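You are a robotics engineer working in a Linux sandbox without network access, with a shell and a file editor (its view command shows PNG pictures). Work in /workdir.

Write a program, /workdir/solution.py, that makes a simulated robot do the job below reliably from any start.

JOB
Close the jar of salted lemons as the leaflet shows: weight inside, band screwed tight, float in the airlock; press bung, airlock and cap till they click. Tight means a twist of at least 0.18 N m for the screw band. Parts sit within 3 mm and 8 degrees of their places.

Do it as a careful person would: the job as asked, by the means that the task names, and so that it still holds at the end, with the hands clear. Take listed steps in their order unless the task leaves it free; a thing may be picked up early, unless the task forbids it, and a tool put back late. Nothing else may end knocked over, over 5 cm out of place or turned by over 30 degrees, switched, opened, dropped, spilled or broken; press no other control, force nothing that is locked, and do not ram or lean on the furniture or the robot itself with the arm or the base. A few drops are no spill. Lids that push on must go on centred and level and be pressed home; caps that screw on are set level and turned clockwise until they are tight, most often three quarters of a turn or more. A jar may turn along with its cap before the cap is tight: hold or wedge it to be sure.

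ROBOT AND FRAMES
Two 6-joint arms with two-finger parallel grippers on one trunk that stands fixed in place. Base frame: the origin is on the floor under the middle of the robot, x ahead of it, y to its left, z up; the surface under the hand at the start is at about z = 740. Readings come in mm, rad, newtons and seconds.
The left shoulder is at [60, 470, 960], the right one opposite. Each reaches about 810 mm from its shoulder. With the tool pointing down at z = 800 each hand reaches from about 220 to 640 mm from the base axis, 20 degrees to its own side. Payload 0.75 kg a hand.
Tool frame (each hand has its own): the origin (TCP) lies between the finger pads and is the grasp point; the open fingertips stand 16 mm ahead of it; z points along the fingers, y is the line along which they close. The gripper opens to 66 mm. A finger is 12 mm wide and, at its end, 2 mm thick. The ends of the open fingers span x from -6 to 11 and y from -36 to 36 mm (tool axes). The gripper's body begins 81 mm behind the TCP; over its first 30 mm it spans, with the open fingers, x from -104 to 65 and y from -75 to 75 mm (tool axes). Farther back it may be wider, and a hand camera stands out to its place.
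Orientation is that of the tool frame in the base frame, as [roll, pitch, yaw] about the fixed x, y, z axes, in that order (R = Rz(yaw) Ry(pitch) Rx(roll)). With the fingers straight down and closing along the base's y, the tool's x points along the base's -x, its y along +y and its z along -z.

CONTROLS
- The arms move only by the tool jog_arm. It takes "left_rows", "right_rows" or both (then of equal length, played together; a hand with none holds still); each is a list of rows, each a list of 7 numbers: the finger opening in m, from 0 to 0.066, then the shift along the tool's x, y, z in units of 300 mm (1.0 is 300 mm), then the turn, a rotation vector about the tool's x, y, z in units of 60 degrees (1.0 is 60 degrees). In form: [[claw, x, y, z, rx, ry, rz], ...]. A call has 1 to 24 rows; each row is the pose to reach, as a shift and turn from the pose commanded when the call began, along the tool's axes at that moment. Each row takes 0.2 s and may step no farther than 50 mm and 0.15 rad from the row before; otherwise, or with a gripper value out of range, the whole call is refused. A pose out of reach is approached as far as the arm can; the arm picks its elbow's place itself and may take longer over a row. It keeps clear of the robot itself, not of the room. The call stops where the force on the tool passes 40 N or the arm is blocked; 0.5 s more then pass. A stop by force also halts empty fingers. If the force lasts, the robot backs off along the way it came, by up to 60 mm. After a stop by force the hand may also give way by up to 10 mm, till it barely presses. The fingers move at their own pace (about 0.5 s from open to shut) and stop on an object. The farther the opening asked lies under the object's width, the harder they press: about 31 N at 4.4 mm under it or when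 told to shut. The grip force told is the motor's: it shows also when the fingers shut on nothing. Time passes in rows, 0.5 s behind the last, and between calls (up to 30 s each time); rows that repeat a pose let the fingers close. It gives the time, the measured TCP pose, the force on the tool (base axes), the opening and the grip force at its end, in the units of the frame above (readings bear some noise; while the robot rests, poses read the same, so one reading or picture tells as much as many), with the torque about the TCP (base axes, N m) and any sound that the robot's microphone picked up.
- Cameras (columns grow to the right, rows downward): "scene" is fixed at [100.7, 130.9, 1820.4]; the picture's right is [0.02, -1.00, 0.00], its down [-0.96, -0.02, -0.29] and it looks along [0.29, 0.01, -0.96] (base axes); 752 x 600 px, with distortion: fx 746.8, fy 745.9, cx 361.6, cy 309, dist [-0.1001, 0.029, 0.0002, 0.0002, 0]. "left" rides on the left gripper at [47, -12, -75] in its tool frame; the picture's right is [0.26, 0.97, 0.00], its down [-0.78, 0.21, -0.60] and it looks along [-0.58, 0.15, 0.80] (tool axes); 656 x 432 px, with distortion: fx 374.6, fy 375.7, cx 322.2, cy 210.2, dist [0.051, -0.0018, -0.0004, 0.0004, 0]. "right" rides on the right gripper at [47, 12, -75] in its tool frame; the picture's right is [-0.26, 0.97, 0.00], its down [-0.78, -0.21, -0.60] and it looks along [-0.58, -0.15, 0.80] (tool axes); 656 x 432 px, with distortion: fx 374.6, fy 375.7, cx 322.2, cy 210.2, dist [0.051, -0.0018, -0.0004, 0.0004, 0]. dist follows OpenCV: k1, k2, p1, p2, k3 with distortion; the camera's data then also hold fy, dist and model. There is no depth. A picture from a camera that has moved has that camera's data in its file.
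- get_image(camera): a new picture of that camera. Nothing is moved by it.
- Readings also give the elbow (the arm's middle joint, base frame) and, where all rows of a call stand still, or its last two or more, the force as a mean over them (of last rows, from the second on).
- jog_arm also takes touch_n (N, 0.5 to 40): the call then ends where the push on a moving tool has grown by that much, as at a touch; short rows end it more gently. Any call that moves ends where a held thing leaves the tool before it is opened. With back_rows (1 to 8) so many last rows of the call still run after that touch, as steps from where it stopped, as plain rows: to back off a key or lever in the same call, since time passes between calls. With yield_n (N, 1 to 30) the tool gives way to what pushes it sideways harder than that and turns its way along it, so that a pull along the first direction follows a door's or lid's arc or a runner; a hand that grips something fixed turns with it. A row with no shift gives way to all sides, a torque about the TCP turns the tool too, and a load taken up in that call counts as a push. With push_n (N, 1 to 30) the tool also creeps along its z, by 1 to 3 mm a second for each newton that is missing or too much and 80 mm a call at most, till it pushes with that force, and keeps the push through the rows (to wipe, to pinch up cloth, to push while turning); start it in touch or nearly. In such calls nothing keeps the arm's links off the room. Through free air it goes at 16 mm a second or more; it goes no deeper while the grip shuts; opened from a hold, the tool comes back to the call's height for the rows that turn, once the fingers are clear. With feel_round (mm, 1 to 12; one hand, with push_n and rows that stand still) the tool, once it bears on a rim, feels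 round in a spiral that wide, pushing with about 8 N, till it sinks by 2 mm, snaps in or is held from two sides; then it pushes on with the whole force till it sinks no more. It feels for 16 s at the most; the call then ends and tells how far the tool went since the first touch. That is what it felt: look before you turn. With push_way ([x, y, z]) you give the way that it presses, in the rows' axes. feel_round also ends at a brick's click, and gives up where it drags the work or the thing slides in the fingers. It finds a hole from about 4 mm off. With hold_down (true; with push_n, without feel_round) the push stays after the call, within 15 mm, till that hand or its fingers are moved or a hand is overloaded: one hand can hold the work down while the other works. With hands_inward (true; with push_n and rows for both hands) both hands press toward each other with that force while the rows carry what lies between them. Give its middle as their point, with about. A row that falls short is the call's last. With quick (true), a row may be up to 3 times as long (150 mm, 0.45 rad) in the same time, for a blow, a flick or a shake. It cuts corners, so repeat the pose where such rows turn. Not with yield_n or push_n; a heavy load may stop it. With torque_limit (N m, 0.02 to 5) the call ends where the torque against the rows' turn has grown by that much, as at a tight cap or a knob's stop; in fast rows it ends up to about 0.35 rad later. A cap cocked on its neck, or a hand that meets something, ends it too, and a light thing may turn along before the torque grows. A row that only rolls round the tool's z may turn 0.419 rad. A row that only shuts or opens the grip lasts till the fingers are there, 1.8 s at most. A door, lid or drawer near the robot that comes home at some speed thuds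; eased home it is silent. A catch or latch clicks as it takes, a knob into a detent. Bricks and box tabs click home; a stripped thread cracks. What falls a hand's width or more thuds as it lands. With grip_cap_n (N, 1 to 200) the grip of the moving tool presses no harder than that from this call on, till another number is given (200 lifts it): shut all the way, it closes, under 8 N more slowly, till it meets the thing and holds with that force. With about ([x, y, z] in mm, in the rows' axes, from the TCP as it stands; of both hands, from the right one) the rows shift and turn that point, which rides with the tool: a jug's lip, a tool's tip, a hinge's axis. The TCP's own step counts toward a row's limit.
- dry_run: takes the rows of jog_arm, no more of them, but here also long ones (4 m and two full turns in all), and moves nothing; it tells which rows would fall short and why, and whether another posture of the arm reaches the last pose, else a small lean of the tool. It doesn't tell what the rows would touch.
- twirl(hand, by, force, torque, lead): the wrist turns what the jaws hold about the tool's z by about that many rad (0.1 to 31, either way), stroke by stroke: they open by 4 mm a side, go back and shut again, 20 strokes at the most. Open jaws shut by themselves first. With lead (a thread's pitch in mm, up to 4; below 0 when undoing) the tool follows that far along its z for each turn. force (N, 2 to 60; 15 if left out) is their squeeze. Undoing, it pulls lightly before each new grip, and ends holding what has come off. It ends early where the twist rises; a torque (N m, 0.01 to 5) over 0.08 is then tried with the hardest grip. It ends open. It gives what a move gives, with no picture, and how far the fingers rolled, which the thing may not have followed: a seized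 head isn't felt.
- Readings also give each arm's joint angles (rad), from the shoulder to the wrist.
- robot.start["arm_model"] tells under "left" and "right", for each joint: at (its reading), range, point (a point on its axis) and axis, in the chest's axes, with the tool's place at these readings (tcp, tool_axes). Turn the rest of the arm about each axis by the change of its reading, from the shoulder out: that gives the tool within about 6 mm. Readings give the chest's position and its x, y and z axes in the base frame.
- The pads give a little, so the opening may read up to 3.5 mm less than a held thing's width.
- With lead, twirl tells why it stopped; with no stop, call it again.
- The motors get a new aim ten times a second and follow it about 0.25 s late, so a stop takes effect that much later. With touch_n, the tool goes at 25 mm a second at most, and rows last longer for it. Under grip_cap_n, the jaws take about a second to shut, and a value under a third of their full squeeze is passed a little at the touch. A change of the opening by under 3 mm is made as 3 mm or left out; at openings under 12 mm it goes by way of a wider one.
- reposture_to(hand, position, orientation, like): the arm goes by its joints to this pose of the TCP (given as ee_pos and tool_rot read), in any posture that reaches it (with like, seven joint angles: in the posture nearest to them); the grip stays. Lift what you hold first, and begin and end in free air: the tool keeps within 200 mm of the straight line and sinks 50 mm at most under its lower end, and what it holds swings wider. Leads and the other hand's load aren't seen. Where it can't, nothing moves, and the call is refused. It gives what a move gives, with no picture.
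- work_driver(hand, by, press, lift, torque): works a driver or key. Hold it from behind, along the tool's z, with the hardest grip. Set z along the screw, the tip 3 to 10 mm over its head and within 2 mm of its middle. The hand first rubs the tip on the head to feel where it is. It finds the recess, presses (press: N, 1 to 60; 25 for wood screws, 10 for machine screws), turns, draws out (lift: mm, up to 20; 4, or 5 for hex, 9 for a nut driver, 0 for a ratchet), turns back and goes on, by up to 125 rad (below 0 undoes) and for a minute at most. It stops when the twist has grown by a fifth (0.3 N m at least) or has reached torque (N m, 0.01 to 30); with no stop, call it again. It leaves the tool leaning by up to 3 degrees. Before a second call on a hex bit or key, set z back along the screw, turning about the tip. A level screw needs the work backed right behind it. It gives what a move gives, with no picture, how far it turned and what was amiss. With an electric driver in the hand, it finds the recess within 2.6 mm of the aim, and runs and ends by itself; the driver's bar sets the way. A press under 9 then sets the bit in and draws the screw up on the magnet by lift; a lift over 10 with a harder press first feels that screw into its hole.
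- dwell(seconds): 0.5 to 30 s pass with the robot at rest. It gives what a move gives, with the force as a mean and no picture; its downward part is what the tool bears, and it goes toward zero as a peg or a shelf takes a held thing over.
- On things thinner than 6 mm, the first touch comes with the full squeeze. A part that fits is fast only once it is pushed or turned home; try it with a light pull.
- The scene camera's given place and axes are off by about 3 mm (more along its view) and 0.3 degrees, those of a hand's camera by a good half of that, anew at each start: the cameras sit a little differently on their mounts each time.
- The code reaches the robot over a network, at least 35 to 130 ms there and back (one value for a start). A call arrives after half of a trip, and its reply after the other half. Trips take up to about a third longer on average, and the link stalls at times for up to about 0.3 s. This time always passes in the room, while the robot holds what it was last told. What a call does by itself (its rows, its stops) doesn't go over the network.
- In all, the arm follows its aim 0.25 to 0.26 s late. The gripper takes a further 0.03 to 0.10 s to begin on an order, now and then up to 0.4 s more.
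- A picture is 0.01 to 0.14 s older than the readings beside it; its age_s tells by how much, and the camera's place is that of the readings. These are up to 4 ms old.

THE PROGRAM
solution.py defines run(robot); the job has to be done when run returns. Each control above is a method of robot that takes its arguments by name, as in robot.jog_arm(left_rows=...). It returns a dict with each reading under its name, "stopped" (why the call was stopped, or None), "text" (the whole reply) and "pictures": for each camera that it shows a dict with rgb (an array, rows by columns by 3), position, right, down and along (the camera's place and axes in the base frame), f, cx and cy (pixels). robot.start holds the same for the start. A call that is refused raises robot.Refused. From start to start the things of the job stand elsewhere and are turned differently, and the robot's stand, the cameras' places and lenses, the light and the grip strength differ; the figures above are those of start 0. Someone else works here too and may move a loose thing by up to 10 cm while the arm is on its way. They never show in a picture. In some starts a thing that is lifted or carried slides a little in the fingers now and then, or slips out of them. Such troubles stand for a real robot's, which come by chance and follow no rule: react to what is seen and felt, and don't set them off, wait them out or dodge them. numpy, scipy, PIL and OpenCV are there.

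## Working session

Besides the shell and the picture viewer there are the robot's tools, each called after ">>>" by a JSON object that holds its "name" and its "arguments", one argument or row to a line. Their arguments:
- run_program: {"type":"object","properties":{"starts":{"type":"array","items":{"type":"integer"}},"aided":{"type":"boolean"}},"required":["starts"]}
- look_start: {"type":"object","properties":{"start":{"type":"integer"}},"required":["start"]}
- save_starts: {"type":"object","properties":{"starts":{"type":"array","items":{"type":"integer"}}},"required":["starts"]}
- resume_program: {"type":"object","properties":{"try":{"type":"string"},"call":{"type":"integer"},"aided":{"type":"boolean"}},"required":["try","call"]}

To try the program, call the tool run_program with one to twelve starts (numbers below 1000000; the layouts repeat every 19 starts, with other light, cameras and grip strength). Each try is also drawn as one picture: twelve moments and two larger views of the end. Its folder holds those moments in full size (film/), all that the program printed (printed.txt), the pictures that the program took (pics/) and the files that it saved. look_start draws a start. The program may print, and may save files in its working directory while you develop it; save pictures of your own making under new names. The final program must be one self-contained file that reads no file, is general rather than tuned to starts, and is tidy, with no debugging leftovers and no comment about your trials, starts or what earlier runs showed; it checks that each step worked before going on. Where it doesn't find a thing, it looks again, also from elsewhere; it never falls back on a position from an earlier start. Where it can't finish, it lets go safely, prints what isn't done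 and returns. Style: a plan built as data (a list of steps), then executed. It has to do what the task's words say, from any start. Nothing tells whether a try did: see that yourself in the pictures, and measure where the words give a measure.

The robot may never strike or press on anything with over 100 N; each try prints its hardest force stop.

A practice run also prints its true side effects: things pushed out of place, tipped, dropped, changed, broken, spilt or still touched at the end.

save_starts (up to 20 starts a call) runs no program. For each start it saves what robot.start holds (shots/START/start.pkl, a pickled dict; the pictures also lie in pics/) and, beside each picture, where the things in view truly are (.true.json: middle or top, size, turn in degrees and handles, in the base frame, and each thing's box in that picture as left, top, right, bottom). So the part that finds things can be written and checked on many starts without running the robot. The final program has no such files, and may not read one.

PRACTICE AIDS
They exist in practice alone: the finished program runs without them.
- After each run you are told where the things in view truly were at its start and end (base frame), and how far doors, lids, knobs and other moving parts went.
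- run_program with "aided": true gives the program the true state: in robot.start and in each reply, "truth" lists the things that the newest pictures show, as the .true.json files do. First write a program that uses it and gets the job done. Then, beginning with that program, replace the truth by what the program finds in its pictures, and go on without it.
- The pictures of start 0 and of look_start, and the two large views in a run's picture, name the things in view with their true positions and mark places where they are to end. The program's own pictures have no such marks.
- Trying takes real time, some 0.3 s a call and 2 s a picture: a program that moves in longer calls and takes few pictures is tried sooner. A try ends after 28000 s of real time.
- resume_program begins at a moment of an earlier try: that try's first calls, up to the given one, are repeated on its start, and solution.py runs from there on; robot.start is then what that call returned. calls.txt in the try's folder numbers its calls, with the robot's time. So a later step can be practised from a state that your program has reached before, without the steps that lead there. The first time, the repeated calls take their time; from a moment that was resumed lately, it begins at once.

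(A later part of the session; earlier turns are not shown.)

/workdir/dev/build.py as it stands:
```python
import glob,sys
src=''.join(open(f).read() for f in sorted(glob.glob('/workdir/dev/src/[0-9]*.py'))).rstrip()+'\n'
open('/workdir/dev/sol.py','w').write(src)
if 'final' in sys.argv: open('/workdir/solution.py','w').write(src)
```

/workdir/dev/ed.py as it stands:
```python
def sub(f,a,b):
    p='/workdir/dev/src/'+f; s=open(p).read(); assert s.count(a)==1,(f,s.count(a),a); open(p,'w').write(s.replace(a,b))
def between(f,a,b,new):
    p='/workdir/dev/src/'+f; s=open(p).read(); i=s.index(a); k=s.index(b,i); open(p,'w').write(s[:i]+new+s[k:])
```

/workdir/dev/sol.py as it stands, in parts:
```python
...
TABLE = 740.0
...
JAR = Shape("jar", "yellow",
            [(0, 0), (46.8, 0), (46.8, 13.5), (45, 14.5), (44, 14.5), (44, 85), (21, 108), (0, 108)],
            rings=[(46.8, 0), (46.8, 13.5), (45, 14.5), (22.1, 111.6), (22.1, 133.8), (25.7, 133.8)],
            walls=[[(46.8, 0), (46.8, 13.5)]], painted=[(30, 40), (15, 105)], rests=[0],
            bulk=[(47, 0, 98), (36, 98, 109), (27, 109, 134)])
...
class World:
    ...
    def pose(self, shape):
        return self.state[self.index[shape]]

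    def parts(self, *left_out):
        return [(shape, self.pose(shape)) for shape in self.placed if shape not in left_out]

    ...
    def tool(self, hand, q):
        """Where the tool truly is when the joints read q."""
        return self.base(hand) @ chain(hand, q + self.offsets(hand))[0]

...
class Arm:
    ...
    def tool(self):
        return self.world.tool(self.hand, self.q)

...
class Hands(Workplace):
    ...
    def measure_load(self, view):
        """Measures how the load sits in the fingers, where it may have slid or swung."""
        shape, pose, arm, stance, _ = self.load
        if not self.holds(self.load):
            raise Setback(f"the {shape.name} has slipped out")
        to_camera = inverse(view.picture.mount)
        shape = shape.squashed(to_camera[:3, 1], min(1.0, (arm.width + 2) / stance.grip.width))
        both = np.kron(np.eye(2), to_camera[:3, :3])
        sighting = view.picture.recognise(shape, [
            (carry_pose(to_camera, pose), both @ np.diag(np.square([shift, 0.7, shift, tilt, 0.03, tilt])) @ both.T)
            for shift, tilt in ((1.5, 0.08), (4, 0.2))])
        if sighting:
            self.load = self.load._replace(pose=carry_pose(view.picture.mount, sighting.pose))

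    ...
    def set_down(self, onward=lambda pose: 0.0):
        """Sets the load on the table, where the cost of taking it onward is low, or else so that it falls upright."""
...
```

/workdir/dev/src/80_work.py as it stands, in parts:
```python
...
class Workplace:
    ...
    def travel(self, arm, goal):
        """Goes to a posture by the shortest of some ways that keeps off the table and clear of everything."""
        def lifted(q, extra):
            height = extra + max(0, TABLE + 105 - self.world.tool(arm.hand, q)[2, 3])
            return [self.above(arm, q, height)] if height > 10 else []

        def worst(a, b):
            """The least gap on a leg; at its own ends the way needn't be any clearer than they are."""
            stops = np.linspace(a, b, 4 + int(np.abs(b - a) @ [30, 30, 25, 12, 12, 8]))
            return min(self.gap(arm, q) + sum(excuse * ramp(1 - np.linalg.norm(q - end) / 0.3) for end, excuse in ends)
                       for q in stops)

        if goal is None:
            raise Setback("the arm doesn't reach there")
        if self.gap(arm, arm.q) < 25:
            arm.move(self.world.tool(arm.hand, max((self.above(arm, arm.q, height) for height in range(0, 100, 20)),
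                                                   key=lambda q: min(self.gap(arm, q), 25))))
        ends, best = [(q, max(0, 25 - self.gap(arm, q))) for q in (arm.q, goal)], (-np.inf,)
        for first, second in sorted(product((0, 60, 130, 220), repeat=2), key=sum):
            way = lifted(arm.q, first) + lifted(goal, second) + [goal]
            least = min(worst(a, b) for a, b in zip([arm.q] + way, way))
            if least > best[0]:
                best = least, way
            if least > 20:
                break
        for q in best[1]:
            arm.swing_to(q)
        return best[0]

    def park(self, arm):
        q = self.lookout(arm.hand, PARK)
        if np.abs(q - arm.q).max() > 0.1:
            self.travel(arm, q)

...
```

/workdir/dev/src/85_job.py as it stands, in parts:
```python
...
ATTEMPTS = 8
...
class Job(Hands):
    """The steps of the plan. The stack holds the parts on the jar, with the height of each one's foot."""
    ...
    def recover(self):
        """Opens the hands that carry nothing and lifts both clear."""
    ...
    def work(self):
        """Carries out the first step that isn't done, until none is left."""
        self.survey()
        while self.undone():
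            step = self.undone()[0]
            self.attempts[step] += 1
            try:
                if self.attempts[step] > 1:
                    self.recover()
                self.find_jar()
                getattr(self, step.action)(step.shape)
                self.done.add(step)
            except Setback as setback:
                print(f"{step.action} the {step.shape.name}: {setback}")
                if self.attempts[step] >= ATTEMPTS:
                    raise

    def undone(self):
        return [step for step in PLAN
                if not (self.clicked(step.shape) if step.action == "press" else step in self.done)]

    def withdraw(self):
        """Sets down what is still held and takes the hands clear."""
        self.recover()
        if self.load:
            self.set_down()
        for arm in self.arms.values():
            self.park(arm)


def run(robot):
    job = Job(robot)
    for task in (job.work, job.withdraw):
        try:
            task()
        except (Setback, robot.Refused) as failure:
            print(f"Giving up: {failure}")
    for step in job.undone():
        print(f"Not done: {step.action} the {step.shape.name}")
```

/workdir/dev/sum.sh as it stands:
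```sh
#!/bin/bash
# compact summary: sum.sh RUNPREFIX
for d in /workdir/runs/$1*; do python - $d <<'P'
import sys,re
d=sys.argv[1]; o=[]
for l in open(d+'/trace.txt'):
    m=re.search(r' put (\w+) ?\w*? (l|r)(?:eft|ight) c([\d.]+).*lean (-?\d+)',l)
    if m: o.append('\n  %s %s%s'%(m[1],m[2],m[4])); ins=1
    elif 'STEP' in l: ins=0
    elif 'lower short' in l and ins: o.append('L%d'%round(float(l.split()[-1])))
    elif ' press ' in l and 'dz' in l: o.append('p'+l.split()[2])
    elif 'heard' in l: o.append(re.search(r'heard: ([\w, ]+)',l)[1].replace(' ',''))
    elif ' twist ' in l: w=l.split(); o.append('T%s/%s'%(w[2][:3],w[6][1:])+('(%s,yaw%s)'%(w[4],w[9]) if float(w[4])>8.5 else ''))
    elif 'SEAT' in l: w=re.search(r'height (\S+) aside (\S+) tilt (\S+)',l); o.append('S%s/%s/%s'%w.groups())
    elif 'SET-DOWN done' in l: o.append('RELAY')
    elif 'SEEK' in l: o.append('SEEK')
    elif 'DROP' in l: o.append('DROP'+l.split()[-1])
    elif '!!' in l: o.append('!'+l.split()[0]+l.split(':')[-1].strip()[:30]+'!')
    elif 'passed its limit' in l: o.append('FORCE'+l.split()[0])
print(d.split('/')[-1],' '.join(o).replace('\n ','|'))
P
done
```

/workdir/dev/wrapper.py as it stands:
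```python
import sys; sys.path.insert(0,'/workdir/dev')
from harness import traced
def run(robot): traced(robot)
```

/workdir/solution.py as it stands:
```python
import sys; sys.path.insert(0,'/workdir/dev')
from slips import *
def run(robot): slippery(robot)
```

```bash
cd /workdir && dev/sum.sh 053 | sed 's/ T[0-9][^ ]*//g; s/ p[0-9][0-9]*//g; s/ has slipped out//g' | cut -c1-900; grep -n "TRUE-MOVE airl" runs/053_start84/trace.txt | cut -c1-120; sed -n '/STEP place airlock cup/,/isn.t where/p' runs/053_start84/trace.txt | cut -c1-130 | head -20
```

```text
053_start80 DROPz57 !#36the weight! SEEK | weight l-40 L1 S106.3/1.3/1.3 | lid r-39 DROPz107 !#118the lid! SEEK | lid l-16 L1 S129.6/0.5/0.5 | band r-42 L-1 L1 S129.2/1.3/0.4 S122.3/0.6/0.4 | bung l8 DROPz203 !#336the bung! SEEK S140.0/0.4/1.4 snap S138.8/0.3/0.1 | airlock l-80 DROPz279 snap !#414the airlock cup has slipped ou! SEEK S144.8/1.6/0.3 | float l9 thud DROPz170 !#485the float! SEEK | float l25 L-1 S169.0/2.9/0.5 | cap r40 L0 S197.2/0.9/1.0 snap S195.0/0.3/1.5
053_start81 | weight l-40 DROPz187 !#48the weight! SEEK RELAY | weight l-50 L-1 S106.1/0.5/2.5 | lid r8 L1 S129.2/0.8/0.5 !#165the band isn't where it was! SEEK DROPz51 !#187the band! SEEK | band l-42 L-1 L1 S127.9/0.6/0.5 S122.2/0.2/0.2 DROPz61 !#366the bung! SEEK | bung l40 L-3 L0 S139.4/0.7/0.2 snap S138.4/0.8/0.5 !#441the airlock cup isn't where it! SEEK | airlock l-69 L6 L-7 L0 snap S143.9/1.3/0.8 | float r16 thud,thud DROPz275 !#546the float! SEEK | float r51 L-4 S168.8/0.4/2.0 | cap r16 L1 S195.4/1.2/0.6 snap,pop S195.9/1.0/0.4 !#657the cap hasn't clicked! snap S194.6/0.5/0.6
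053_start83 DROPz59 !#37the weight! SEEK | weight r24 L-2 S105.1/0.3/0.4 | lid r-24 DROPz216 !#113the lid! SEEK !#128the lid isn't where it was! SEEK | lid r-44 L6 L3 L3 L3 S127.9/0.9/0.4 | band r-23 DROPz183 !#265the band! SEEK RELAY | band r-48 L0 L0 S128.5/0.8/0.6 S122.1/0.4/0.6 | bung r39 thud DROPz113 !#536the bung! SEEK | bung l40 L-2 L0 S139.8/1.3/0.4 snap S138.5/0.6/0.4 RELAY | airlock r-60 L-3 L0 snap S143.8/1.3/0.4 | float l51 thud DROPz408 !#699the float! SEEK RELAY | float r34 L0 S169.6/0.6/1.5 | cap r23 thud DROPz168 !#802the cap! SEEK | cap r39 L-2 S197.2/1.0/0.9 snap,pop S197.2/0.7/1.2 !#874the cap hasn't clicked! snap S195.4/0.4/0.2
053_start84 | weight l-23 thud DROPz183 thud !#51the weight! SEEK RELAY | weight r-23 L1 S105.7/0.2/0.3 | lid r-24 L0 S128.1/0.2/0.3 DROPz56 !#179the band! SEEK | band r-22 L0 L1 S129.0/0.7/0.8 S122.8/0.7/0.6 | bung l24 L-3 L-1 S139.4/0.6/0.4 snap S137.9/0.8/0.1 !#461the airlock cup isn't where it! SEEK !#495the airlock cup isn't on the j! SEEK !#531the airlock cup isn't on the j! SEEK !#573the airlock cup isn't on the j! SEEK !#615the airlock cup isn't on the j! SEEK !#657the airlock cup isn't on the j! SEEK !#700the airlock cup isn't on the j! SEEK !#742the airlock cup isn't on the j! !#742the airlock cup isn't on the j! !#743place the airlock cup! !#743press the airlock cup! !#743place the float! !#743place the cap! !#743press the cap!
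053_start85 | weight r-24 thud DROPz221 !#46the weight! SEEK | weight r-15 L-4 S105.3/0.9/0.4 | lid r-8 thud DROPz238 !#118the lid! SEEK | lid r8 L1 S128.8/0.2/0.4 | band r-7 L0 L1 S128.5/0.5/0.6 S122.6/0.4/0.7 | bung l34 L1 L1 S139.7/0.8/0.1 snap S138.9/1.0/1.2 | airlock l-72 L0 L0 snap S143.6/1.0/0.2 | float r13 L0 S168.7/1.8/1.0 | cap r24 thud DROPz283 !#485the cap! SEEK | cap r15 L1 S195.3/1.3/0.7 snap S194.1/1.4/0.7
20:#39 TRUE-MOVE airlock cup [430.0, 105.0, 756.0] -> [368.0, 200.0, 756.0]
22:#40 TRUE-MOVE airlock cup [368.0, 200.0, 756.0] -> [275.0, 342.0, 756.0]
25:#41 TRUE-MOVE airlock cup [275.0, 342.0, 756.0] -> [411.0, 253.0, 16.0]
#456 STEP place airlock cup
#456  take airlock cup left c0.1 w32 lean -90 head 200 open 48 q[0.8 0.7 1.7 0.1 0.5 1.4]
#459   travel left gap 23 [0.8 0.6 1.7 0.1 0.6 1.4]
#460     move z43.5 off [-0.9  0.6  0.1] F [ 2.  -2.7  5.1]
#461   see airlock cup NONE
#461 !! place the airlock cup: the airlock cup isn't where it was
#462 STEP place airlock cup
#462 SEEK airlock cup
#463   travel left gap 41 [ 0.1 -0.5  2.1 -0.   1.5 -0.2]
#466   travel left gap 158 [ 0.4 -0.1  1.8  0.   1.5  0.4]
#468   travel left gap 153 [0.9 0.3 1.3 0.1 1.5 0.9]
#470   travel left gap 143 [ 0.9 -0.   1.8 -0.   1.2 -0.1]
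#472   travel left gap 97 [ 0.5  0.5  1.1 -0.   1.6 -1.4]
#474   travel left gap 97 [ 0.1 -0.5  2.1 -0.   1.5 -0.2]
#475   travel right gap 64 [ 0.4 -0.   1.8  0.   1.5  0.5]
#477   travel right gap 60 [0.9 0.3 1.3 0.1 1.6 0.9]
#479   travel right gap 143 [ 0.8 -0.   1.8 -0.   1.3 -0. ]
#481   travel right gap 106 [ 0.5  0.5  1.  -0.   1.7 -1.3]
#483   travel right gap 50 [ 0.1 -0.5  2.1 -0.   1.6 -0.1]
#484   travel left gap 44 [ 0.3  0.5  1.6  0.2  0.8 -0.6]
```

```bash
cd /workdir/dev && python - <<'E'
from ed import *
sub('80_work.py','''        """Goes to a posture by the shortest of some ways that keeps off the table and clear of everything."""
        def lifted(q, extra):
            height = extra + max(0, TABLE + 105 - self.world.tool(arm.hand, q)[2, 3])
''','''        """Goes to a posture by the shortest of some clear ways. They lead above all parts, in case one was moved."""
        top = max([TABLE + JAR.height] + [pose[2] + shape.height / 2 for shape, pose in self.world.parts()])

        def lifted(q, extra):
            height = extra + max(0, top + 45 - self.world.tool(arm.hand, q)[2, 3])
''')
sub('80_work.py','product((0, 60, 130, 220), repeat=2)','product((0, 50, 100, 160), repeat=2)')
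between('85_job.py','    def withdraw(self):','    for step in job.undone():','''    def withdraw(self):
        """Sets down what is still held and takes the hands clear."""
        for _ in range(ATTEMPTS):
            try:
                self.recover()
                if self.load:
                    self.set_down()
                for arm in self.arms.values():
                    self.park(arm)
                return
            except (Setback, self.robot.Refused) as setback:
                print(f"withdraw: {setback}")


def run(robot):
    job = Job(robot)
    try:
        job.work()
    except Exception as failure:  # whatever went wrong, the hands have to let go and get clear
        print(f"Giving up: {failure!r}")
    job.withdraw()
''')
sub('85_job.py','''            except Setback as setback:
                print(f"{step.action}''','''            except (Setback, self.robot.Refused) as setback:
                print(f"{step.action}''')
E
python build.py; cp wrapper.py ../solution.py
```

```text
(no output)
```

>>> {"name": "run_program", "arguments": {
  "starts": [86,87,88,89,90,91,92,93,94,96],
  "aided": true
}}

```text
start 86: the program ran to its end; ended at 703 s after 563 calls; force stops 0; side effects: none; picture: runs/054_start86/film.png
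truly, at the start (base frame, mm): lemon jar middle [527.0, 100.0, 807.0], turned -32.0 degrees; brown weight middle [363.0, 184.0, 751.0], turned 16.0 degrees; white jar lid middle [455.0, -185.0, 750.0], turned 92.0 degrees; orange float middle [564.0, -107.0, 756.0], turned 157.0 degrees; screw band middle [484.0, -48.0, 749.0], turned -166.0 degrees; red bung middle [397.0, 122.0, 750.0], turned 170.0 degrees; airlock cup middle [314.0, 152.0, 756.0], turned -104.0 degrees; green airlock cap middle [567.0, -218.0, 746.0], turned -31.0 degrees; airlock drainer middle [530.0, 280.0, 754.0], turned -90.0 degrees; leaflet middle [711.0, 60.0, 873.0], turned -90.0 degrees
truly, at the end (base frame, mm): lemon jar middle [522.0, 106.0, 807.0], turned -71.0 degrees; screw band middle [522.0, 106.0, 872.0], turned -96.0 degrees; airlock cup middle [523.0, 107.0, 915.0], turned -141.0 degrees; green airlock cap middle [523.0, 107.0, 943.0], turned -101.0 degrees; green pizza box lid flap middle [330.0, -695.0, 741.0], turned to 0.0 degrees (shut 90.0, open 0.0); airlock drainer middle [530.0, 280.0, 754.0], turned -90.0 degrees
truly, parts that move: green pizza box lid flap turns from 90 (shut) to 0 (open) degrees: 0 at the start, 0 to 0 on the way, 0 at the end

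start 87: the program ran to its end; ended at 606 s after 490 calls; force stops 0; side effects: none; picture: runs/054_start87/film.png
truly, at the start (base frame, mm): lemon jar middle [382.0, 23.0, 807.0], turned -13.0 degrees; brown weight middle [422.0, 133.0, 751.0], turned 141.0 degrees; white jar lid middle [440.0, -108.0, 750.0], turned -113.0 degrees; orange float middle [330.0, 185.0, 756.0], turned -87.0 degrees; screw band middle [514.0, -255.0, 749.0], turned -79.0 degrees; red bung middle [393.0, 271.0, 750.0], turned -102.0 degrees; airlock cup middle [577.0, 307.0, 756.0], turned -85.0 degrees; green airlock cap middle [502.0, -16.0, 746.0], turned -87.0 degrees; airlock drainer middle [480.0, 280.0, 754.0], turned -90.0 degrees; leaflet middle [649.0, 47.0, 873.0], turned -89.0 degrees
truly, at the end (base frame, mm): lemon jar middle [386.0, 25.0, 807.0], turned -37.0 degrees; white jar lid middle [385.0, 25.0, 879.0], turned 136.0 degrees; screw band middle [386.0, 25.0, 872.0], turned 167.0 degrees; red bung middle [385.0, 25.0, 890.0], turned -123.0 degrees; airlock cup middle [385.0, 25.0, 915.0], turned 169.0 degrees; green airlock cap middle [385.0, 25.0, 943.0], turned -118.0 degrees; airlock drainer middle [480.0, 280.0, 754.0], turned -90.0 degrees; green pizza box lid flap middle [280.0, -695.0, 741.0], turned to 0.0 degrees (shut 90.0, open 0.0)
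truly, parts that move: green pizza box lid flap turns from 90 (shut) to 0 (open) degrees: 0 at the start, 0 to 0 on the way, 0 at the end
#462 press the cap: the cap hasn't clicked

start 88: the program ran to its end; ended at 582 s after 491 calls; force stops 0; side effects: none; picture: runs/054_start88/film.png
truly, at the start (base frame, mm): lemon jar middle [429.0, 139.0, 807.0], turned 95.0 degrees; brown weight middle [289.0, 265.0, 751.0], turned -70.0 degrees; white jar lid middle [482.0, -199.0, 750.0], turned -149.0 degrees; orange float middle [335.0, 3.0, 756.0], turned -73.0 degrees; screw band middle [373.0, -197.0, 749.0], turned -29.0 degrees; red bung middle [337.0, 128.0, 750.0], turned -15.0 degrees; airlock cup middle [486.0, 390.0, 756.0], turned 79.0 degrees; green airlock cap middle [407.0, -74.0, 746.0], turned 109.0 degrees; airlock drainer middle [442.0, 342.0, 754.0], turned -80.0 degrees; leaflet middle [600.0, 78.0, 873.0], turned -91.0 degrees; salt mill middle [640.0, 420.0, 830.0], turned -90.0 degrees
truly, at the end (base frame, mm): lemon jar middle [427.0, 138.0, 807.0], turned 88.0 degrees; brown weight middle [428.0, 140.0, 855.0], turned -66.0 degrees; white jar lid middle [428.0, 138.0, 879.0], turned -43.0 degrees; orange float middle [426.0, 140.0, 926.0], turned -53.0 degrees; screw band middle [427.0, 138.0, 872.0], turned -92.0 degrees; red bung middle [428.0, 138.0, 890.0], turned 123.0 degrees; airlock cup middle [428.0, 138.0, 915.0], turned 34.0 degrees; green airlock cap middle [428.0, 138.0, 943.0], turned 129.0 degrees; airlock drainer middle [442.0, 342.0, 754.0], turned -80.0 degrees; green pizza box lid flap middle [230.0, -645.0, 741.0], turned to 0.0 degrees (shut 90.0, open 0.0); pot of basil middle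 [595.0, -450.0, 865.0], turned -70.0 degrees; green pizza box right lid wing middle [322.0, -739.0, 741.0], turned to 0.0 degrees (shut 90.0, open 0.0); green pizza box lid middle [230.0, -742.0, 741.0], turned to 0.0 degrees (shut 90.0, open 0.0); salt mill middle [640.0, 420.0, 830.0], turned -90.0 degrees
truly, parts that move: green pizza box lid flap turns from 90 (shut) to 0 (open) degrees: 0 at the start, 0 to 0 on the way, 0 at the end; green pizza box right lid wing turns from 90 (shut) to 0 (open) degrees: 0 at the start, 0 to 0 on the way, 0 at the end; green pizza box lid turns from 90 (shut) to 0 (open) degrees: 0 at the start, 0 to 0 on the way, 0 at the end; green pizza box left lid wing turns from 90 (shut) to 0 (open) degrees: 0 at the start, 0 to 0 on the way, 0 at the end
#244 place the bung: the bung isn't where it was

start 89: the program ran to its end; ended at 545 s after 449 calls; force stops 0; side effects: none; picture: runs/054_start89/film.png
truly, at the start (base frame, mm): lemon jar middle [347.0, -138.0, 807.0], turned 97.0 degrees; brown weight middle [357.0, 158.0, 751.0], turned -62.0 degrees; white jar lid middle [452.0, -181.0, 750.0], turned -22.0 degrees; orange float middle [370.0, -40.0, 756.0], turned 70.0 degrees; screw band middle [290.0, -257.0, 749.0], turned 173.0 degrees; red bung middle [304.0, 13.0, 750.0], turned 150.0 degrees; airlock cup middle [408.0, 53.0, 756.0], turned -99.0 degrees; green airlock cap middle [473.0, -264.0, 746.0], turned 143.0 degrees; leaflet middle [600.0, 79.0, 873.0], turned -91.0 degrees; airlock drainer middle [430.0, 280.0, 754.0], turned -90.0 degrees; pot of basil middle [595.0, -500.0, 865.0], turned -70.0 degrees
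truly, at the end (base frame, mm): lemon jar middle [347.0, -140.0, 807.0], turned 88.0 degrees; brown weight middle [346.0, -140.0, 855.0], turned 107.0 degrees; white jar lid middle [347.0, -140.0, 879.0], turned 19.0 degrees; orange float middle [345.0, -141.0, 926.0], turned 169.0 degrees; screw band middle [347.0, -140.0, 872.0], turned 5.0 degrees; red bung middle [347.0, -140.0, 890.0], turned 140.0 degrees; airlock cup middle [347.0, -140.0, 915.0], turned 127.0 degrees; green airlock cap middle [347.0, -140.0, 943.0], turned 178.0 degrees; airlock drainer middle [430.0, 280.0, 754.0], turned -90.0 degrees; green pizza box lid flap middle [230.0, -695.0, 741.0], turned to 0.0 degrees (shut 90.0, open 0.0); pot of basil middle [595.0, -500.0, 865.0], turned -70.0 degrees; salt mill middle [640.0, 370.0, 830.0], turned -90.0 degrees
truly, parts that move: green pizza box lid flap turns from 90 (shut) to 0 (open) degrees: 0 at the start, 0 to 0 on the way, 0 at the end
#26 place the weight: the weight isn't where it was

start 90: the program ran to its end; ended at 553 s after 452 calls; force stops 0; side effects: none; picture: runs/054_start90/film.png
truly, at the start (base frame, mm): lemon jar middle [440.0, 91.0, 807.0], turned 85.0 degrees; brown weight middle [560.0, 385.0, 751.0], turned 68.0 degrees; white jar lid middle [387.0, -209.0, 750.0], turned -179.0 degrees; orange float middle [448.0, -139.0, 756.0], turned 133.0 degrees; screw band middle [322.0, 53.0, 749.0], turned 4.0 degrees; red bung middle [313.0, 134.0, 750.0], turned 173.0 degrees; airlock cup middle [440.0, 262.0, 756.0], turned -100.0 degrees; green airlock cap middle [323.0, -32.0, 746.0], turned 53.0 degrees; airlock drainer middle [422.0, 348.0, 754.0], turned -100.0 degrees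; leaflet middle [620.0, 122.0, 873.0], turned -90.0 degrees; salt mill middle [640.0, 420.0, 830.0], turned -90.0 degrees
truly, at the end (base frame, mm): lemon jar middle [439.0, 91.0, 807.0], turned 83.0 degrees; brown weight middle [439.0, 91.0, 855.0], turned -23.0 degrees; white jar lid middle [439.0, 91.0, 879.0], turned -72.0 degrees; orange float middle [437.0, 91.0, 926.0], turned 114.0 degrees; screw band middle [439.0, 91.0, 872.0], turned 145.0 degrees; red bung middle [439.0, 91.0, 889.0], turned 179.0 degrees; airlock cup middle [439.0, 91.0, 915.0], turned -131.0 degrees; green airlock cap middle [439.0, 91.0, 943.0], turned 73.0 degrees; airlock drainer middle [422.0, 348.0, 754.0], turned -100.0 degrees; green pizza box lid flap middle [230.0, -645.0, 741.0], turned to 0.0 degrees (shut 90.0, open 0.0); pot of basil middle [595.0, -450.0, 865.0], turned -70.0 degrees; green pizza box lid middle [230.0, -742.0, 741.0], turned to 0.0 degrees (shut 90.0, open 0.0); green pizza box right lid wing middle [322.0, -739.0, 741.0], turned to 0.0 degrees (shut 90.0, open 0.0); salt mill middle [640.0, 420.0, 830.0], turned -90.0 degrees
truly, parts that move: green pizza box lid flap turns from 90 (shut) to 0 (open) degrees: 0 at the start, 0 to 0 on the way, 0 at the end; green pizza box lid turns from 90 (shut) to 0 (open) degrees: 0 at the start, 0 to 0 on the way, 0 at the end; green pizza box right lid wing turns from 90 (shut) to 0 (open) degrees: 0 at the start, 0 to 0 on the way, 0 at the end

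start 91: the program ran to its end; ended at 517 s after 440 calls; force stops 0; side effects: none; picture: runs/054_start91/film.png
truly, at the start (base frame, mm): lemon jar middle [299.0, -50.0, 807.0], turned -23.0 degrees; brown weight middle [259.0, 83.0, 751.0], turned 142.0 degrees; white jar lid middle [267.0, -190.0, 750.0], turned 10.0 degrees; orange float middle [418.0, 10.0, 756.0], turned 153.0 degrees; screw band middle [302.0, -353.0, 749.0], turned -161.0 degrees; red bung middle [344.0, 234.0, 750.0], turned 7.0 degrees; airlock cup middle [371.0, 159.0, 756.0], turned 151.0 degrees; green airlock cap middle [257.0, -275.0, 746.0], turned -1.0 degrees; airlock drainer middle [430.0, 187.0, 754.0], turned -91.0 degrees; leaflet middle [599.0, -54.0, 873.0], turned -85.0 degrees; pot of basil middle [595.0, -600.0, 865.0], turned -70.0 degrees
truly, at the end (base frame, mm): lemon jar middle [299.0, -52.0, 807.0], turned -26.0 degrees; white jar lid middle [300.0, -53.0, 879.0], turned 26.0 degrees; screw band middle [299.0, -52.0, 872.0], turned 35.0 degrees; red bung middle [300.0, -53.0, 890.0], turned 13.0 degrees; airlock cup middle [300.0, -53.0, 915.0], turned 35.0 degrees; green airlock cap middle [300.0, -53.0, 943.0], turned 19.0 degrees; airlock drainer middle [430.0, 187.0, 754.0], turned -91.0 degrees; pot of basil middle [595.0, -600.0, 865.0], turned -70.0 degrees

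start 92: the program ran to its end; ended at 636 s after 506 calls; force stops 0; side effects: none; picture: runs/054_start92/film.png
truly, at the start (base frame, mm): lemon jar middle [410.0, 60.0, 807.0], turned -90.0 degrees; brown weight middle [285.0, 270.0, 751.0], turned 34.0 degrees; white jar lid middle [393.0, -54.0, 750.0], turned 171.0 degrees; orange float middle [330.0, 69.0, 756.0], turned -176.0 degrees; screw band middle [383.0, -136.0, 749.0], turned 176.0 degrees; red bung middle [473.0, 142.0, 750.0], turned -12.0 degrees; airlock cup middle [388.0, 189.0, 756.0], turned -9.0 degrees; green airlock cap middle [342.0, -254.0, 746.0], turned 48.0 degrees; airlock drainer middle [430.0, 280.0, 754.0], turned -90.0 degrees; leaflet middle [610.0, -5.0, 873.0], turned -90.0 degrees; salt mill middle [640.0, 370.0, 830.0], turned -90.0 degrees
truly, at the end (base frame, mm): lemon jar middle [410.0, 60.0, 807.0], turned -94.0 degrees; white jar lid middle [410.0, 61.0, 879.0], turned 84.0 degrees; orange float middle [410.0, 63.0, 926.0], turned 123.0 degrees; screw band middle [410.0, 60.0, 872.0], turned 122.0 degrees; red bung middle [410.0, 61.0, 890.0], turned 21.0 degrees; airlock cup middle [410.0, 61.0, 915.0], turned -110.0 degrees; green airlock cap middle [410.0, 61.0, 943.0], turned 167.0 degrees; airlock drainer middle [430.0, 280.0, 754.0], turned -90.0 degrees; green pizza box lid flap middle [230.0, -695.0, 741.0], turned to 0.0 degrees (shut 90.0, open 0.0); pot of basil middle [595.0, -500.0, 865.0], turned -70.0 degrees; salt mill middle [640.0, 370.0, 830.0], turned -90.0 degrees
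truly, parts that move: green pizza box lid flap turns from 90 (shut) to 0 (open) degrees: 0 at the start, 0 to 0 on the way, 0 at the end
#475 press the cap: the cap hasn't clicked

start 93: the program ran to its end; ended at 719 s after 577 calls; force stops 0; side effects: none; picture: runs/054_start93/film.png
truly, at the start (base frame, mm): lemon jar middle [512.0, 62.0, 807.0], turned -80.0 degrees; brown weight middle [394.0, -59.0, 751.0], turned -107.0 degrees; white jar lid middle [371.0, -193.0, 750.0], turned 98.0 degrees; orange float middle [467.0, 173.0, 756.0], turned 134.0 degrees; screw band middle [394.0, 86.0, 749.0], turned 80.0 degrees; red bung middle [415.0, 254.0, 750.0], turned 134.0 degrees; airlock cup middle [346.0, 173.0, 756.0], turned -174.0 degrees; green airlock cap middle [472.0, -165.0, 746.0], turned -56.0 degrees; airlock drainer middle [530.0, 280.0, 754.0], turned -90.0 degrees; leaflet middle [684.0, 50.0, 873.0], turned -91.0 degrees
truly, at the end (base frame, mm): lemon jar middle [504.0, 65.0, 807.0], turned -91.0 degrees; white jar lid middle [504.0, 64.0, 879.0], turned -18.0 degrees; screw band middle [504.0, 65.0, 872.0], turned 117.0 degrees; red bung middle [504.0, 64.0, 890.0], turned 81.0 degrees; airlock cup middle [504.0, 64.0, 915.0], turned -87.0 degrees; green airlock cap middle [504.0, 64.0, 943.0], turned -15.0 degrees; green pizza box lid flap middle [330.0, -695.0, 741.0], turned to 0.0 degrees (shut 90.0, open 0.0); airlock drainer middle [530.0, 280.0, 754.0], turned -90.0 degrees
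truly, parts that move: green pizza box lid flap turns from 90 (shut) to 0 (open) degrees: 0 at the start, 0 to 0 on the way, 0 at the end
#377 place the airlock cup: the airlock cup isn't where it was
#540 press the cap: the cap hasn't clicked

start 94: the program ran to its end; ended at 941 s after 734 calls; force stops 0; side effects: none; picture: runs/054_start94/film.png
truly, at the start (base frame, mm): lemon jar middle [460.0, -46.0, 807.0], turned 83.0 degrees; brown weight middle [602.0, 253.0, 751.0], turned -51.0 degrees; white jar lid middle [390.0, -185.0, 750.0], turned -15.0 degrees; orange float middle [558.0, -301.0, 756.0], turned 119.0 degrees; screw band middle [321.0, -35.0, 749.0], turned 165.0 degrees; red bung middle [432.0, 116.0, 750.0], turned 98.0 degrees; airlock cup middle [336.0, 187.0, 756.0], turned -65.0 degrees; green airlock cap middle [460.0, -279.0, 746.0], turned -5.0 degrees; airlock drainer middle [480.0, 180.0, 754.0], turned -90.0 degrees; leaflet middle [634.0, -11.0, 873.0], turned -90.0 degrees
truly, at the end (base frame, mm): lemon jar middle [461.0, -51.0, 807.0], turned 70.0 degrees; brown weight middle [460.0, -52.0, 855.0], turned -31.0 degrees; white jar lid middle [461.0, -51.0, 879.0], turned 141.0 degrees; orange float middle [460.0, -49.0, 926.0], turned -50.0 degrees; screw band middle [461.0, -51.0, 872.0], turned 24.0 degrees; red bung middle [461.0, -51.0, 890.0], turned 135.0 degrees; airlock cup middle [461.0, -51.0, 915.0], turned -29.0 degrees; green airlock cap middle [461.0, -51.0, 943.0], turned -160.0 degrees; airlock drainer middle [480.0, 180.0, 754.0], turned -90.0 degrees
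#289 place the bung: the bung isn't where it was
#527 press the cap: the cap hasn't clicked
#558 press the cap: the cap isn't on the jar
#617 place the cap: stopped in row 6 (right hand): the held thing left the tool; the commanded pose is now the measured one
#692 press the cap: the cap hasn't clicked

start 96: the program ran to its end; ended at 732 s after 599 calls; force stops 0; side effects: none; picture: runs/054_start96/film.png
truly, at the start (base frame, mm): lemon jar middle [552.0, 23.0, 807.0], turned -30.0 degrees; brown weight middle [491.0, 318.0, 751.0], turned -96.0 degrees; white jar lid middle [399.0, -183.0, 750.0], turned -96.0 degrees; orange float middle [489.0, -74.0, 756.0], turned -160.0 degrees; screw band middle [589.0, -180.0, 749.0], turned -173.0 degrees; red bung middle [431.0, 157.0, 750.0], turned -156.0 degrees; airlock cup middle [507.0, 175.0, 756.0], turned -124.0 degrees; green airlock cap middle [656.0, -305.0, 746.0], turned -111.0 degrees; airlock drainer middle [551.0, 208.0, 754.0], turned -86.0 degrees
truly, at the end (base frame, mm): lemon jar middle [547.0, 25.0, 807.0], turned -40.0 degrees; white jar lid middle [547.0, 25.0, 879.0], turned 175.0 degrees; screw band middle [547.0, 25.0, 872.0], turned -14.0 degrees; red bung middle [547.0, 25.0, 890.0], turned -75.0 degrees; airlock cup middle [547.0, 25.0, 915.0], turned 75.0 degrees; green airlock cap middle [547.0, 25.0, 943.0], turned -28.0 degrees; green pizza box lid flap middle [380.0, -745.0, 741.0], turned to 0.0 degrees (shut 90.0, open 0.0)
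truly, parts that move: green pizza box lid flap turns from 90 (shut) to 0 (open) degrees: 0 at the start, 0 to 0 on the way, 0 at the end
#568 press the cap: the cap hasn't clicked
```

```bash
cd /workdir; ls; ls dev dev/src; wc -l dev/src/*.py; ls runs | tail -15
```

```text
dev
pics
runs
shots
solution.py
start0
tmp
dev:
__pycache__
ba.py
build.py
data.py
droptest.py
dv.py
ed.py
harness.py
kin.py
mv.py
old
pulltest.py
resume.sh
sheet.py
slips.py
sol.py
src
sum.sh
t10.py
t11.py
t12.py
t13.py
t14.py
t15.py
t16.py
t17.py
t18.py
t19.py
t2.py
t3.py
t4.py
t5.py
t6.py
t7.py
t8.py
t9.py
t_search.py
t_stock.py
tr.sh
vis.py
wrapper.py

dev/src:
00_head.py
10_geom.py
20_arm.py
30_parts.py
40_vision.py
50_world.py
55_stock.py
60_room.py
70_motion.py
75_grasp.py
80_work.py
83_hands.py
85_job.py
   27 dev/src/00_head.py
   78 dev/src/10_geom.py
   73 dev/src/20_arm.py
  132 dev/src/30_parts.py
  250 dev/src/40_vision.py
  140 dev/src/50_world.py
   53 dev/src/55_stock.py
   84 dev/src/60_room.py
  183 dev/src/70_motion.py
   69 dev/src/75_grasp.py
  226 dev/src/80_work.py
  143 dev/src/83_hands.py
  401 dev/src/85_job.py
 1859 total
053_start80
053_start81
053_start83
053_start84
053_start85
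054_start86
054_start87
054_start88
054_start89
054_start90
054_start91
054_start92
054_start93
054_start94
054_start96
```

```bash
cd /workdir; cat dev/sum.sh; sh dev/sum.sh 054 2>&1 | cut -c1-260 | head -120
```

```text
#!/bin/bash
# compact summary: sum.sh RUNPREFIX
for d in /workdir/runs/$1*; do python - $d <<'P'
import sys,re
d=sys.argv[1]; o=[]
for l in open(d+'/trace.txt'):
    m=re.search(r' put (\w+) ?\w*? (l|r)(?:eft|ight) c([\d.]+).*lean (-?\d+)',l)
    if m: o.append('\n  %s %s%s'%(m[1],m[2],m[4])); ins=1
    elif 'STEP' in l: ins=0
    elif 'lower short' in l and ins: o.append('L%d'%round(float(l.split()[-1])))
    elif ' press ' in l and 'dz' in l: o.append('p'+l.split()[2])
    elif 'heard' in l: o.append(re.search(r'heard: ([\w, ]+)',l)[1].replace(' ',''))
    elif ' twist ' in l: w=l.split(); o.append('T%s/%s'%(w[2][:3],w[6][1:])+('(%s,yaw%s)'%(w[4],w[9]) if float(w[4])>8.5 else ''))
    elif 'SEAT' in l: w=re.search(r'height (\S+) aside (\S+) tilt (\S+)',l); o.append('S%s/%s/%s'%w.groups())
    elif 'SET-DOWN done' in l: o.append('RELAY')
    elif 'SEEK' in l: o.append('SEEK')
    elif 'DROP' in l: o.append('DROP'+l.split()[-1])
    elif '!!' in l: o.append('!'+l.split()[0]+l.split(':')[-1].strip()[:30]+'!')
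    elif 'passed its limit' in l: o.append('FORCE'+l.split()[0])
print(d.split('/')[-1],' '.join(o).replace('\n ','|'))
P
done
054_start86 | weight l-24 L1 S105.6/0.6/0.4 | lid r48 L1 S128.6/1.2/0.3 | band l-27 L0 L0 S127.9/0.5/0.3 T2.1/.16 T2.1/.13 T2.1/.14 T2.2/.13(8.77,yaw-33.0) T1.1/.41(9.92,yaw-51.0) T0.3/.53(10.28,yaw-71.0) S122.3/0.3/0.3 | bung l15 L1 L-1 p8 p12 S139.8/1.2/0.4 
054_start87 | weight l-8 L0 S105.4/0.8/0.4 | lid r-16 L2 S127.9/0.6/0.1 | band r-14 L0 L1 S129.0/0.6/0.5 T5.4/.14 T4.1/.43(9.65,yaw-17.0) T0.5/.65(10.19,yaw-36.0) T0.1/.48(10.35,yaw-37.0) S122.7/0.8/0.3 | bung l7 L1 L0 p8 p12 S139.4/0.7/0.9 p10 p14 p18 p22 sna
054_start88 | weight l-8 L0 S105.6/0.9/0.3 | lid r-39 L2 S131.2/0.6/0.9 | band r-42 L-1 L1 S128.8/0.9/0.3 T5.8/.21 T3.9/.53(9.74,yaw91.0) T0.1/.85(9.84,yaw89.0) S123.2/0.9/0.4 !#244the bung isn't where it was! SEEK RELAY | bung r50 L0 L1 p8 p12 S140.4/0.4/0.1 
054_start89 !#26the weight isn't where it was! SEEK | weight l-40 L0 S106.5/1.0/1.0 | lid r-8 L1 S128.9/0.7/0.7 | band r0 L1 L1 S128.6/0.7/0.8 T5.8/.15 T3.7/.56(9.63,yaw95.0) T0.3/.66(9.96,yaw88.0) S121.9/0.7/0.7 | bung r16 L-1 L1 p8 p12 S139.7/0.8/0.9 p10 p14
054_start90 | weight l-32 L0 S106.7/0.9/0.3 | lid r-40 L1 S128.8/0.4/0.5 | band l-8 L0 L1 S128.3/0.2/0.2 T5.8/.10 T3.7/.53(9.54,yaw83.0) T0.1/.54(9.68,yaw83.0) S122.6/0.3/0.6 | bung l7 L-2 L0 p8 p12 S139.3/1.4/0.5 p10 p14 p18 p22 snap p26 S138.3/1.1/0.4 | airl
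054_start91 | weight l-15 L1 S106.7/1.1/1.9 | lid r-8 L1 S129.4/0.3/0.5 | band r-8 L1 L1 S128.7/0.6/0.6 T5.7/.12 T3.9/.53(9.74,yaw-25.0) T0.1/.81(9.85,yaw-26.0) S122.5/0.4/0.0 | bung l17 L1 L0 p8 p12 S140.2/1.1/0.2 p10 p14 p18 p22 snap p26 S139.0/0.4/0.2 | air
054_start92 | weight l-7 L-3 S107.1/0.1/2.3 | lid r-24 L1 S130.3/1.6/0.4 | band r-23 L-1 L0 S127.5/0.6/0.4 T5.8/.09 T3.7/.40(9.55,yaw-90.0) T0.1/.79(9.67,yaw-94.0) S122.4/0.9/0.7 | bung l16 L4 L3 L4 p8 p12 S139.6/0.8/0.1 p10 p14 p18 p22 snap p26 S138.6/1.1/0.9
054_start93 | weight l-24 L0 S106.5/1.3/0.2 | lid r-41 L1 S128.8/0.1/0.8 | band l-25 L4 L-1 L1 S128.5/0.8/0.4 T2.2/.13 T2.1/.21 T2.1/.17 T2.3/.18(8.87,yaw-78.0) T0.9/.43(9.85,yaw-82.0) T0.1/.61(10.02,yaw-91.0) S122.2/1.0/0.3 | bung l23 L-2 L0 p8 p12 S139.9/0.9
054_start94 | weight l-32 L0 S106.7/0.3/0.2 | lid r-16 L1 S129.4/0.6/0.6 | band r-15 L-1 L1 S129.1/1.0/0.5 T2.6/.15 T2.6/.14 T2.6/.15 T1.5/.51(9.61,yaw77.0) T0.1/.55(9.77,yaw71.0) S122.5/0.7/0.4 !#289the bung isn't where it was! SEEK RELAY | bung l48 L3 L-2 p8
054_start96 | weight l-40 L0 S107.1/1.3/0.9 | lid r-40 L1 S129.1/0.2/0.3 | band r-36 L0 L2 S129.0/0.6/0.6 T1.2/.15 T1.2/.17 T1.2/.20 T1.2/.19 T1.3/.21 T1.2/.20 T1.2/.16(9.06,yaw-31.0) T0.5/.52(9.63,yaw-33.0) T0.3/.64(9.99,yaw-41.0) S122.6/0.7/0.2 | bung l32 L-
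```

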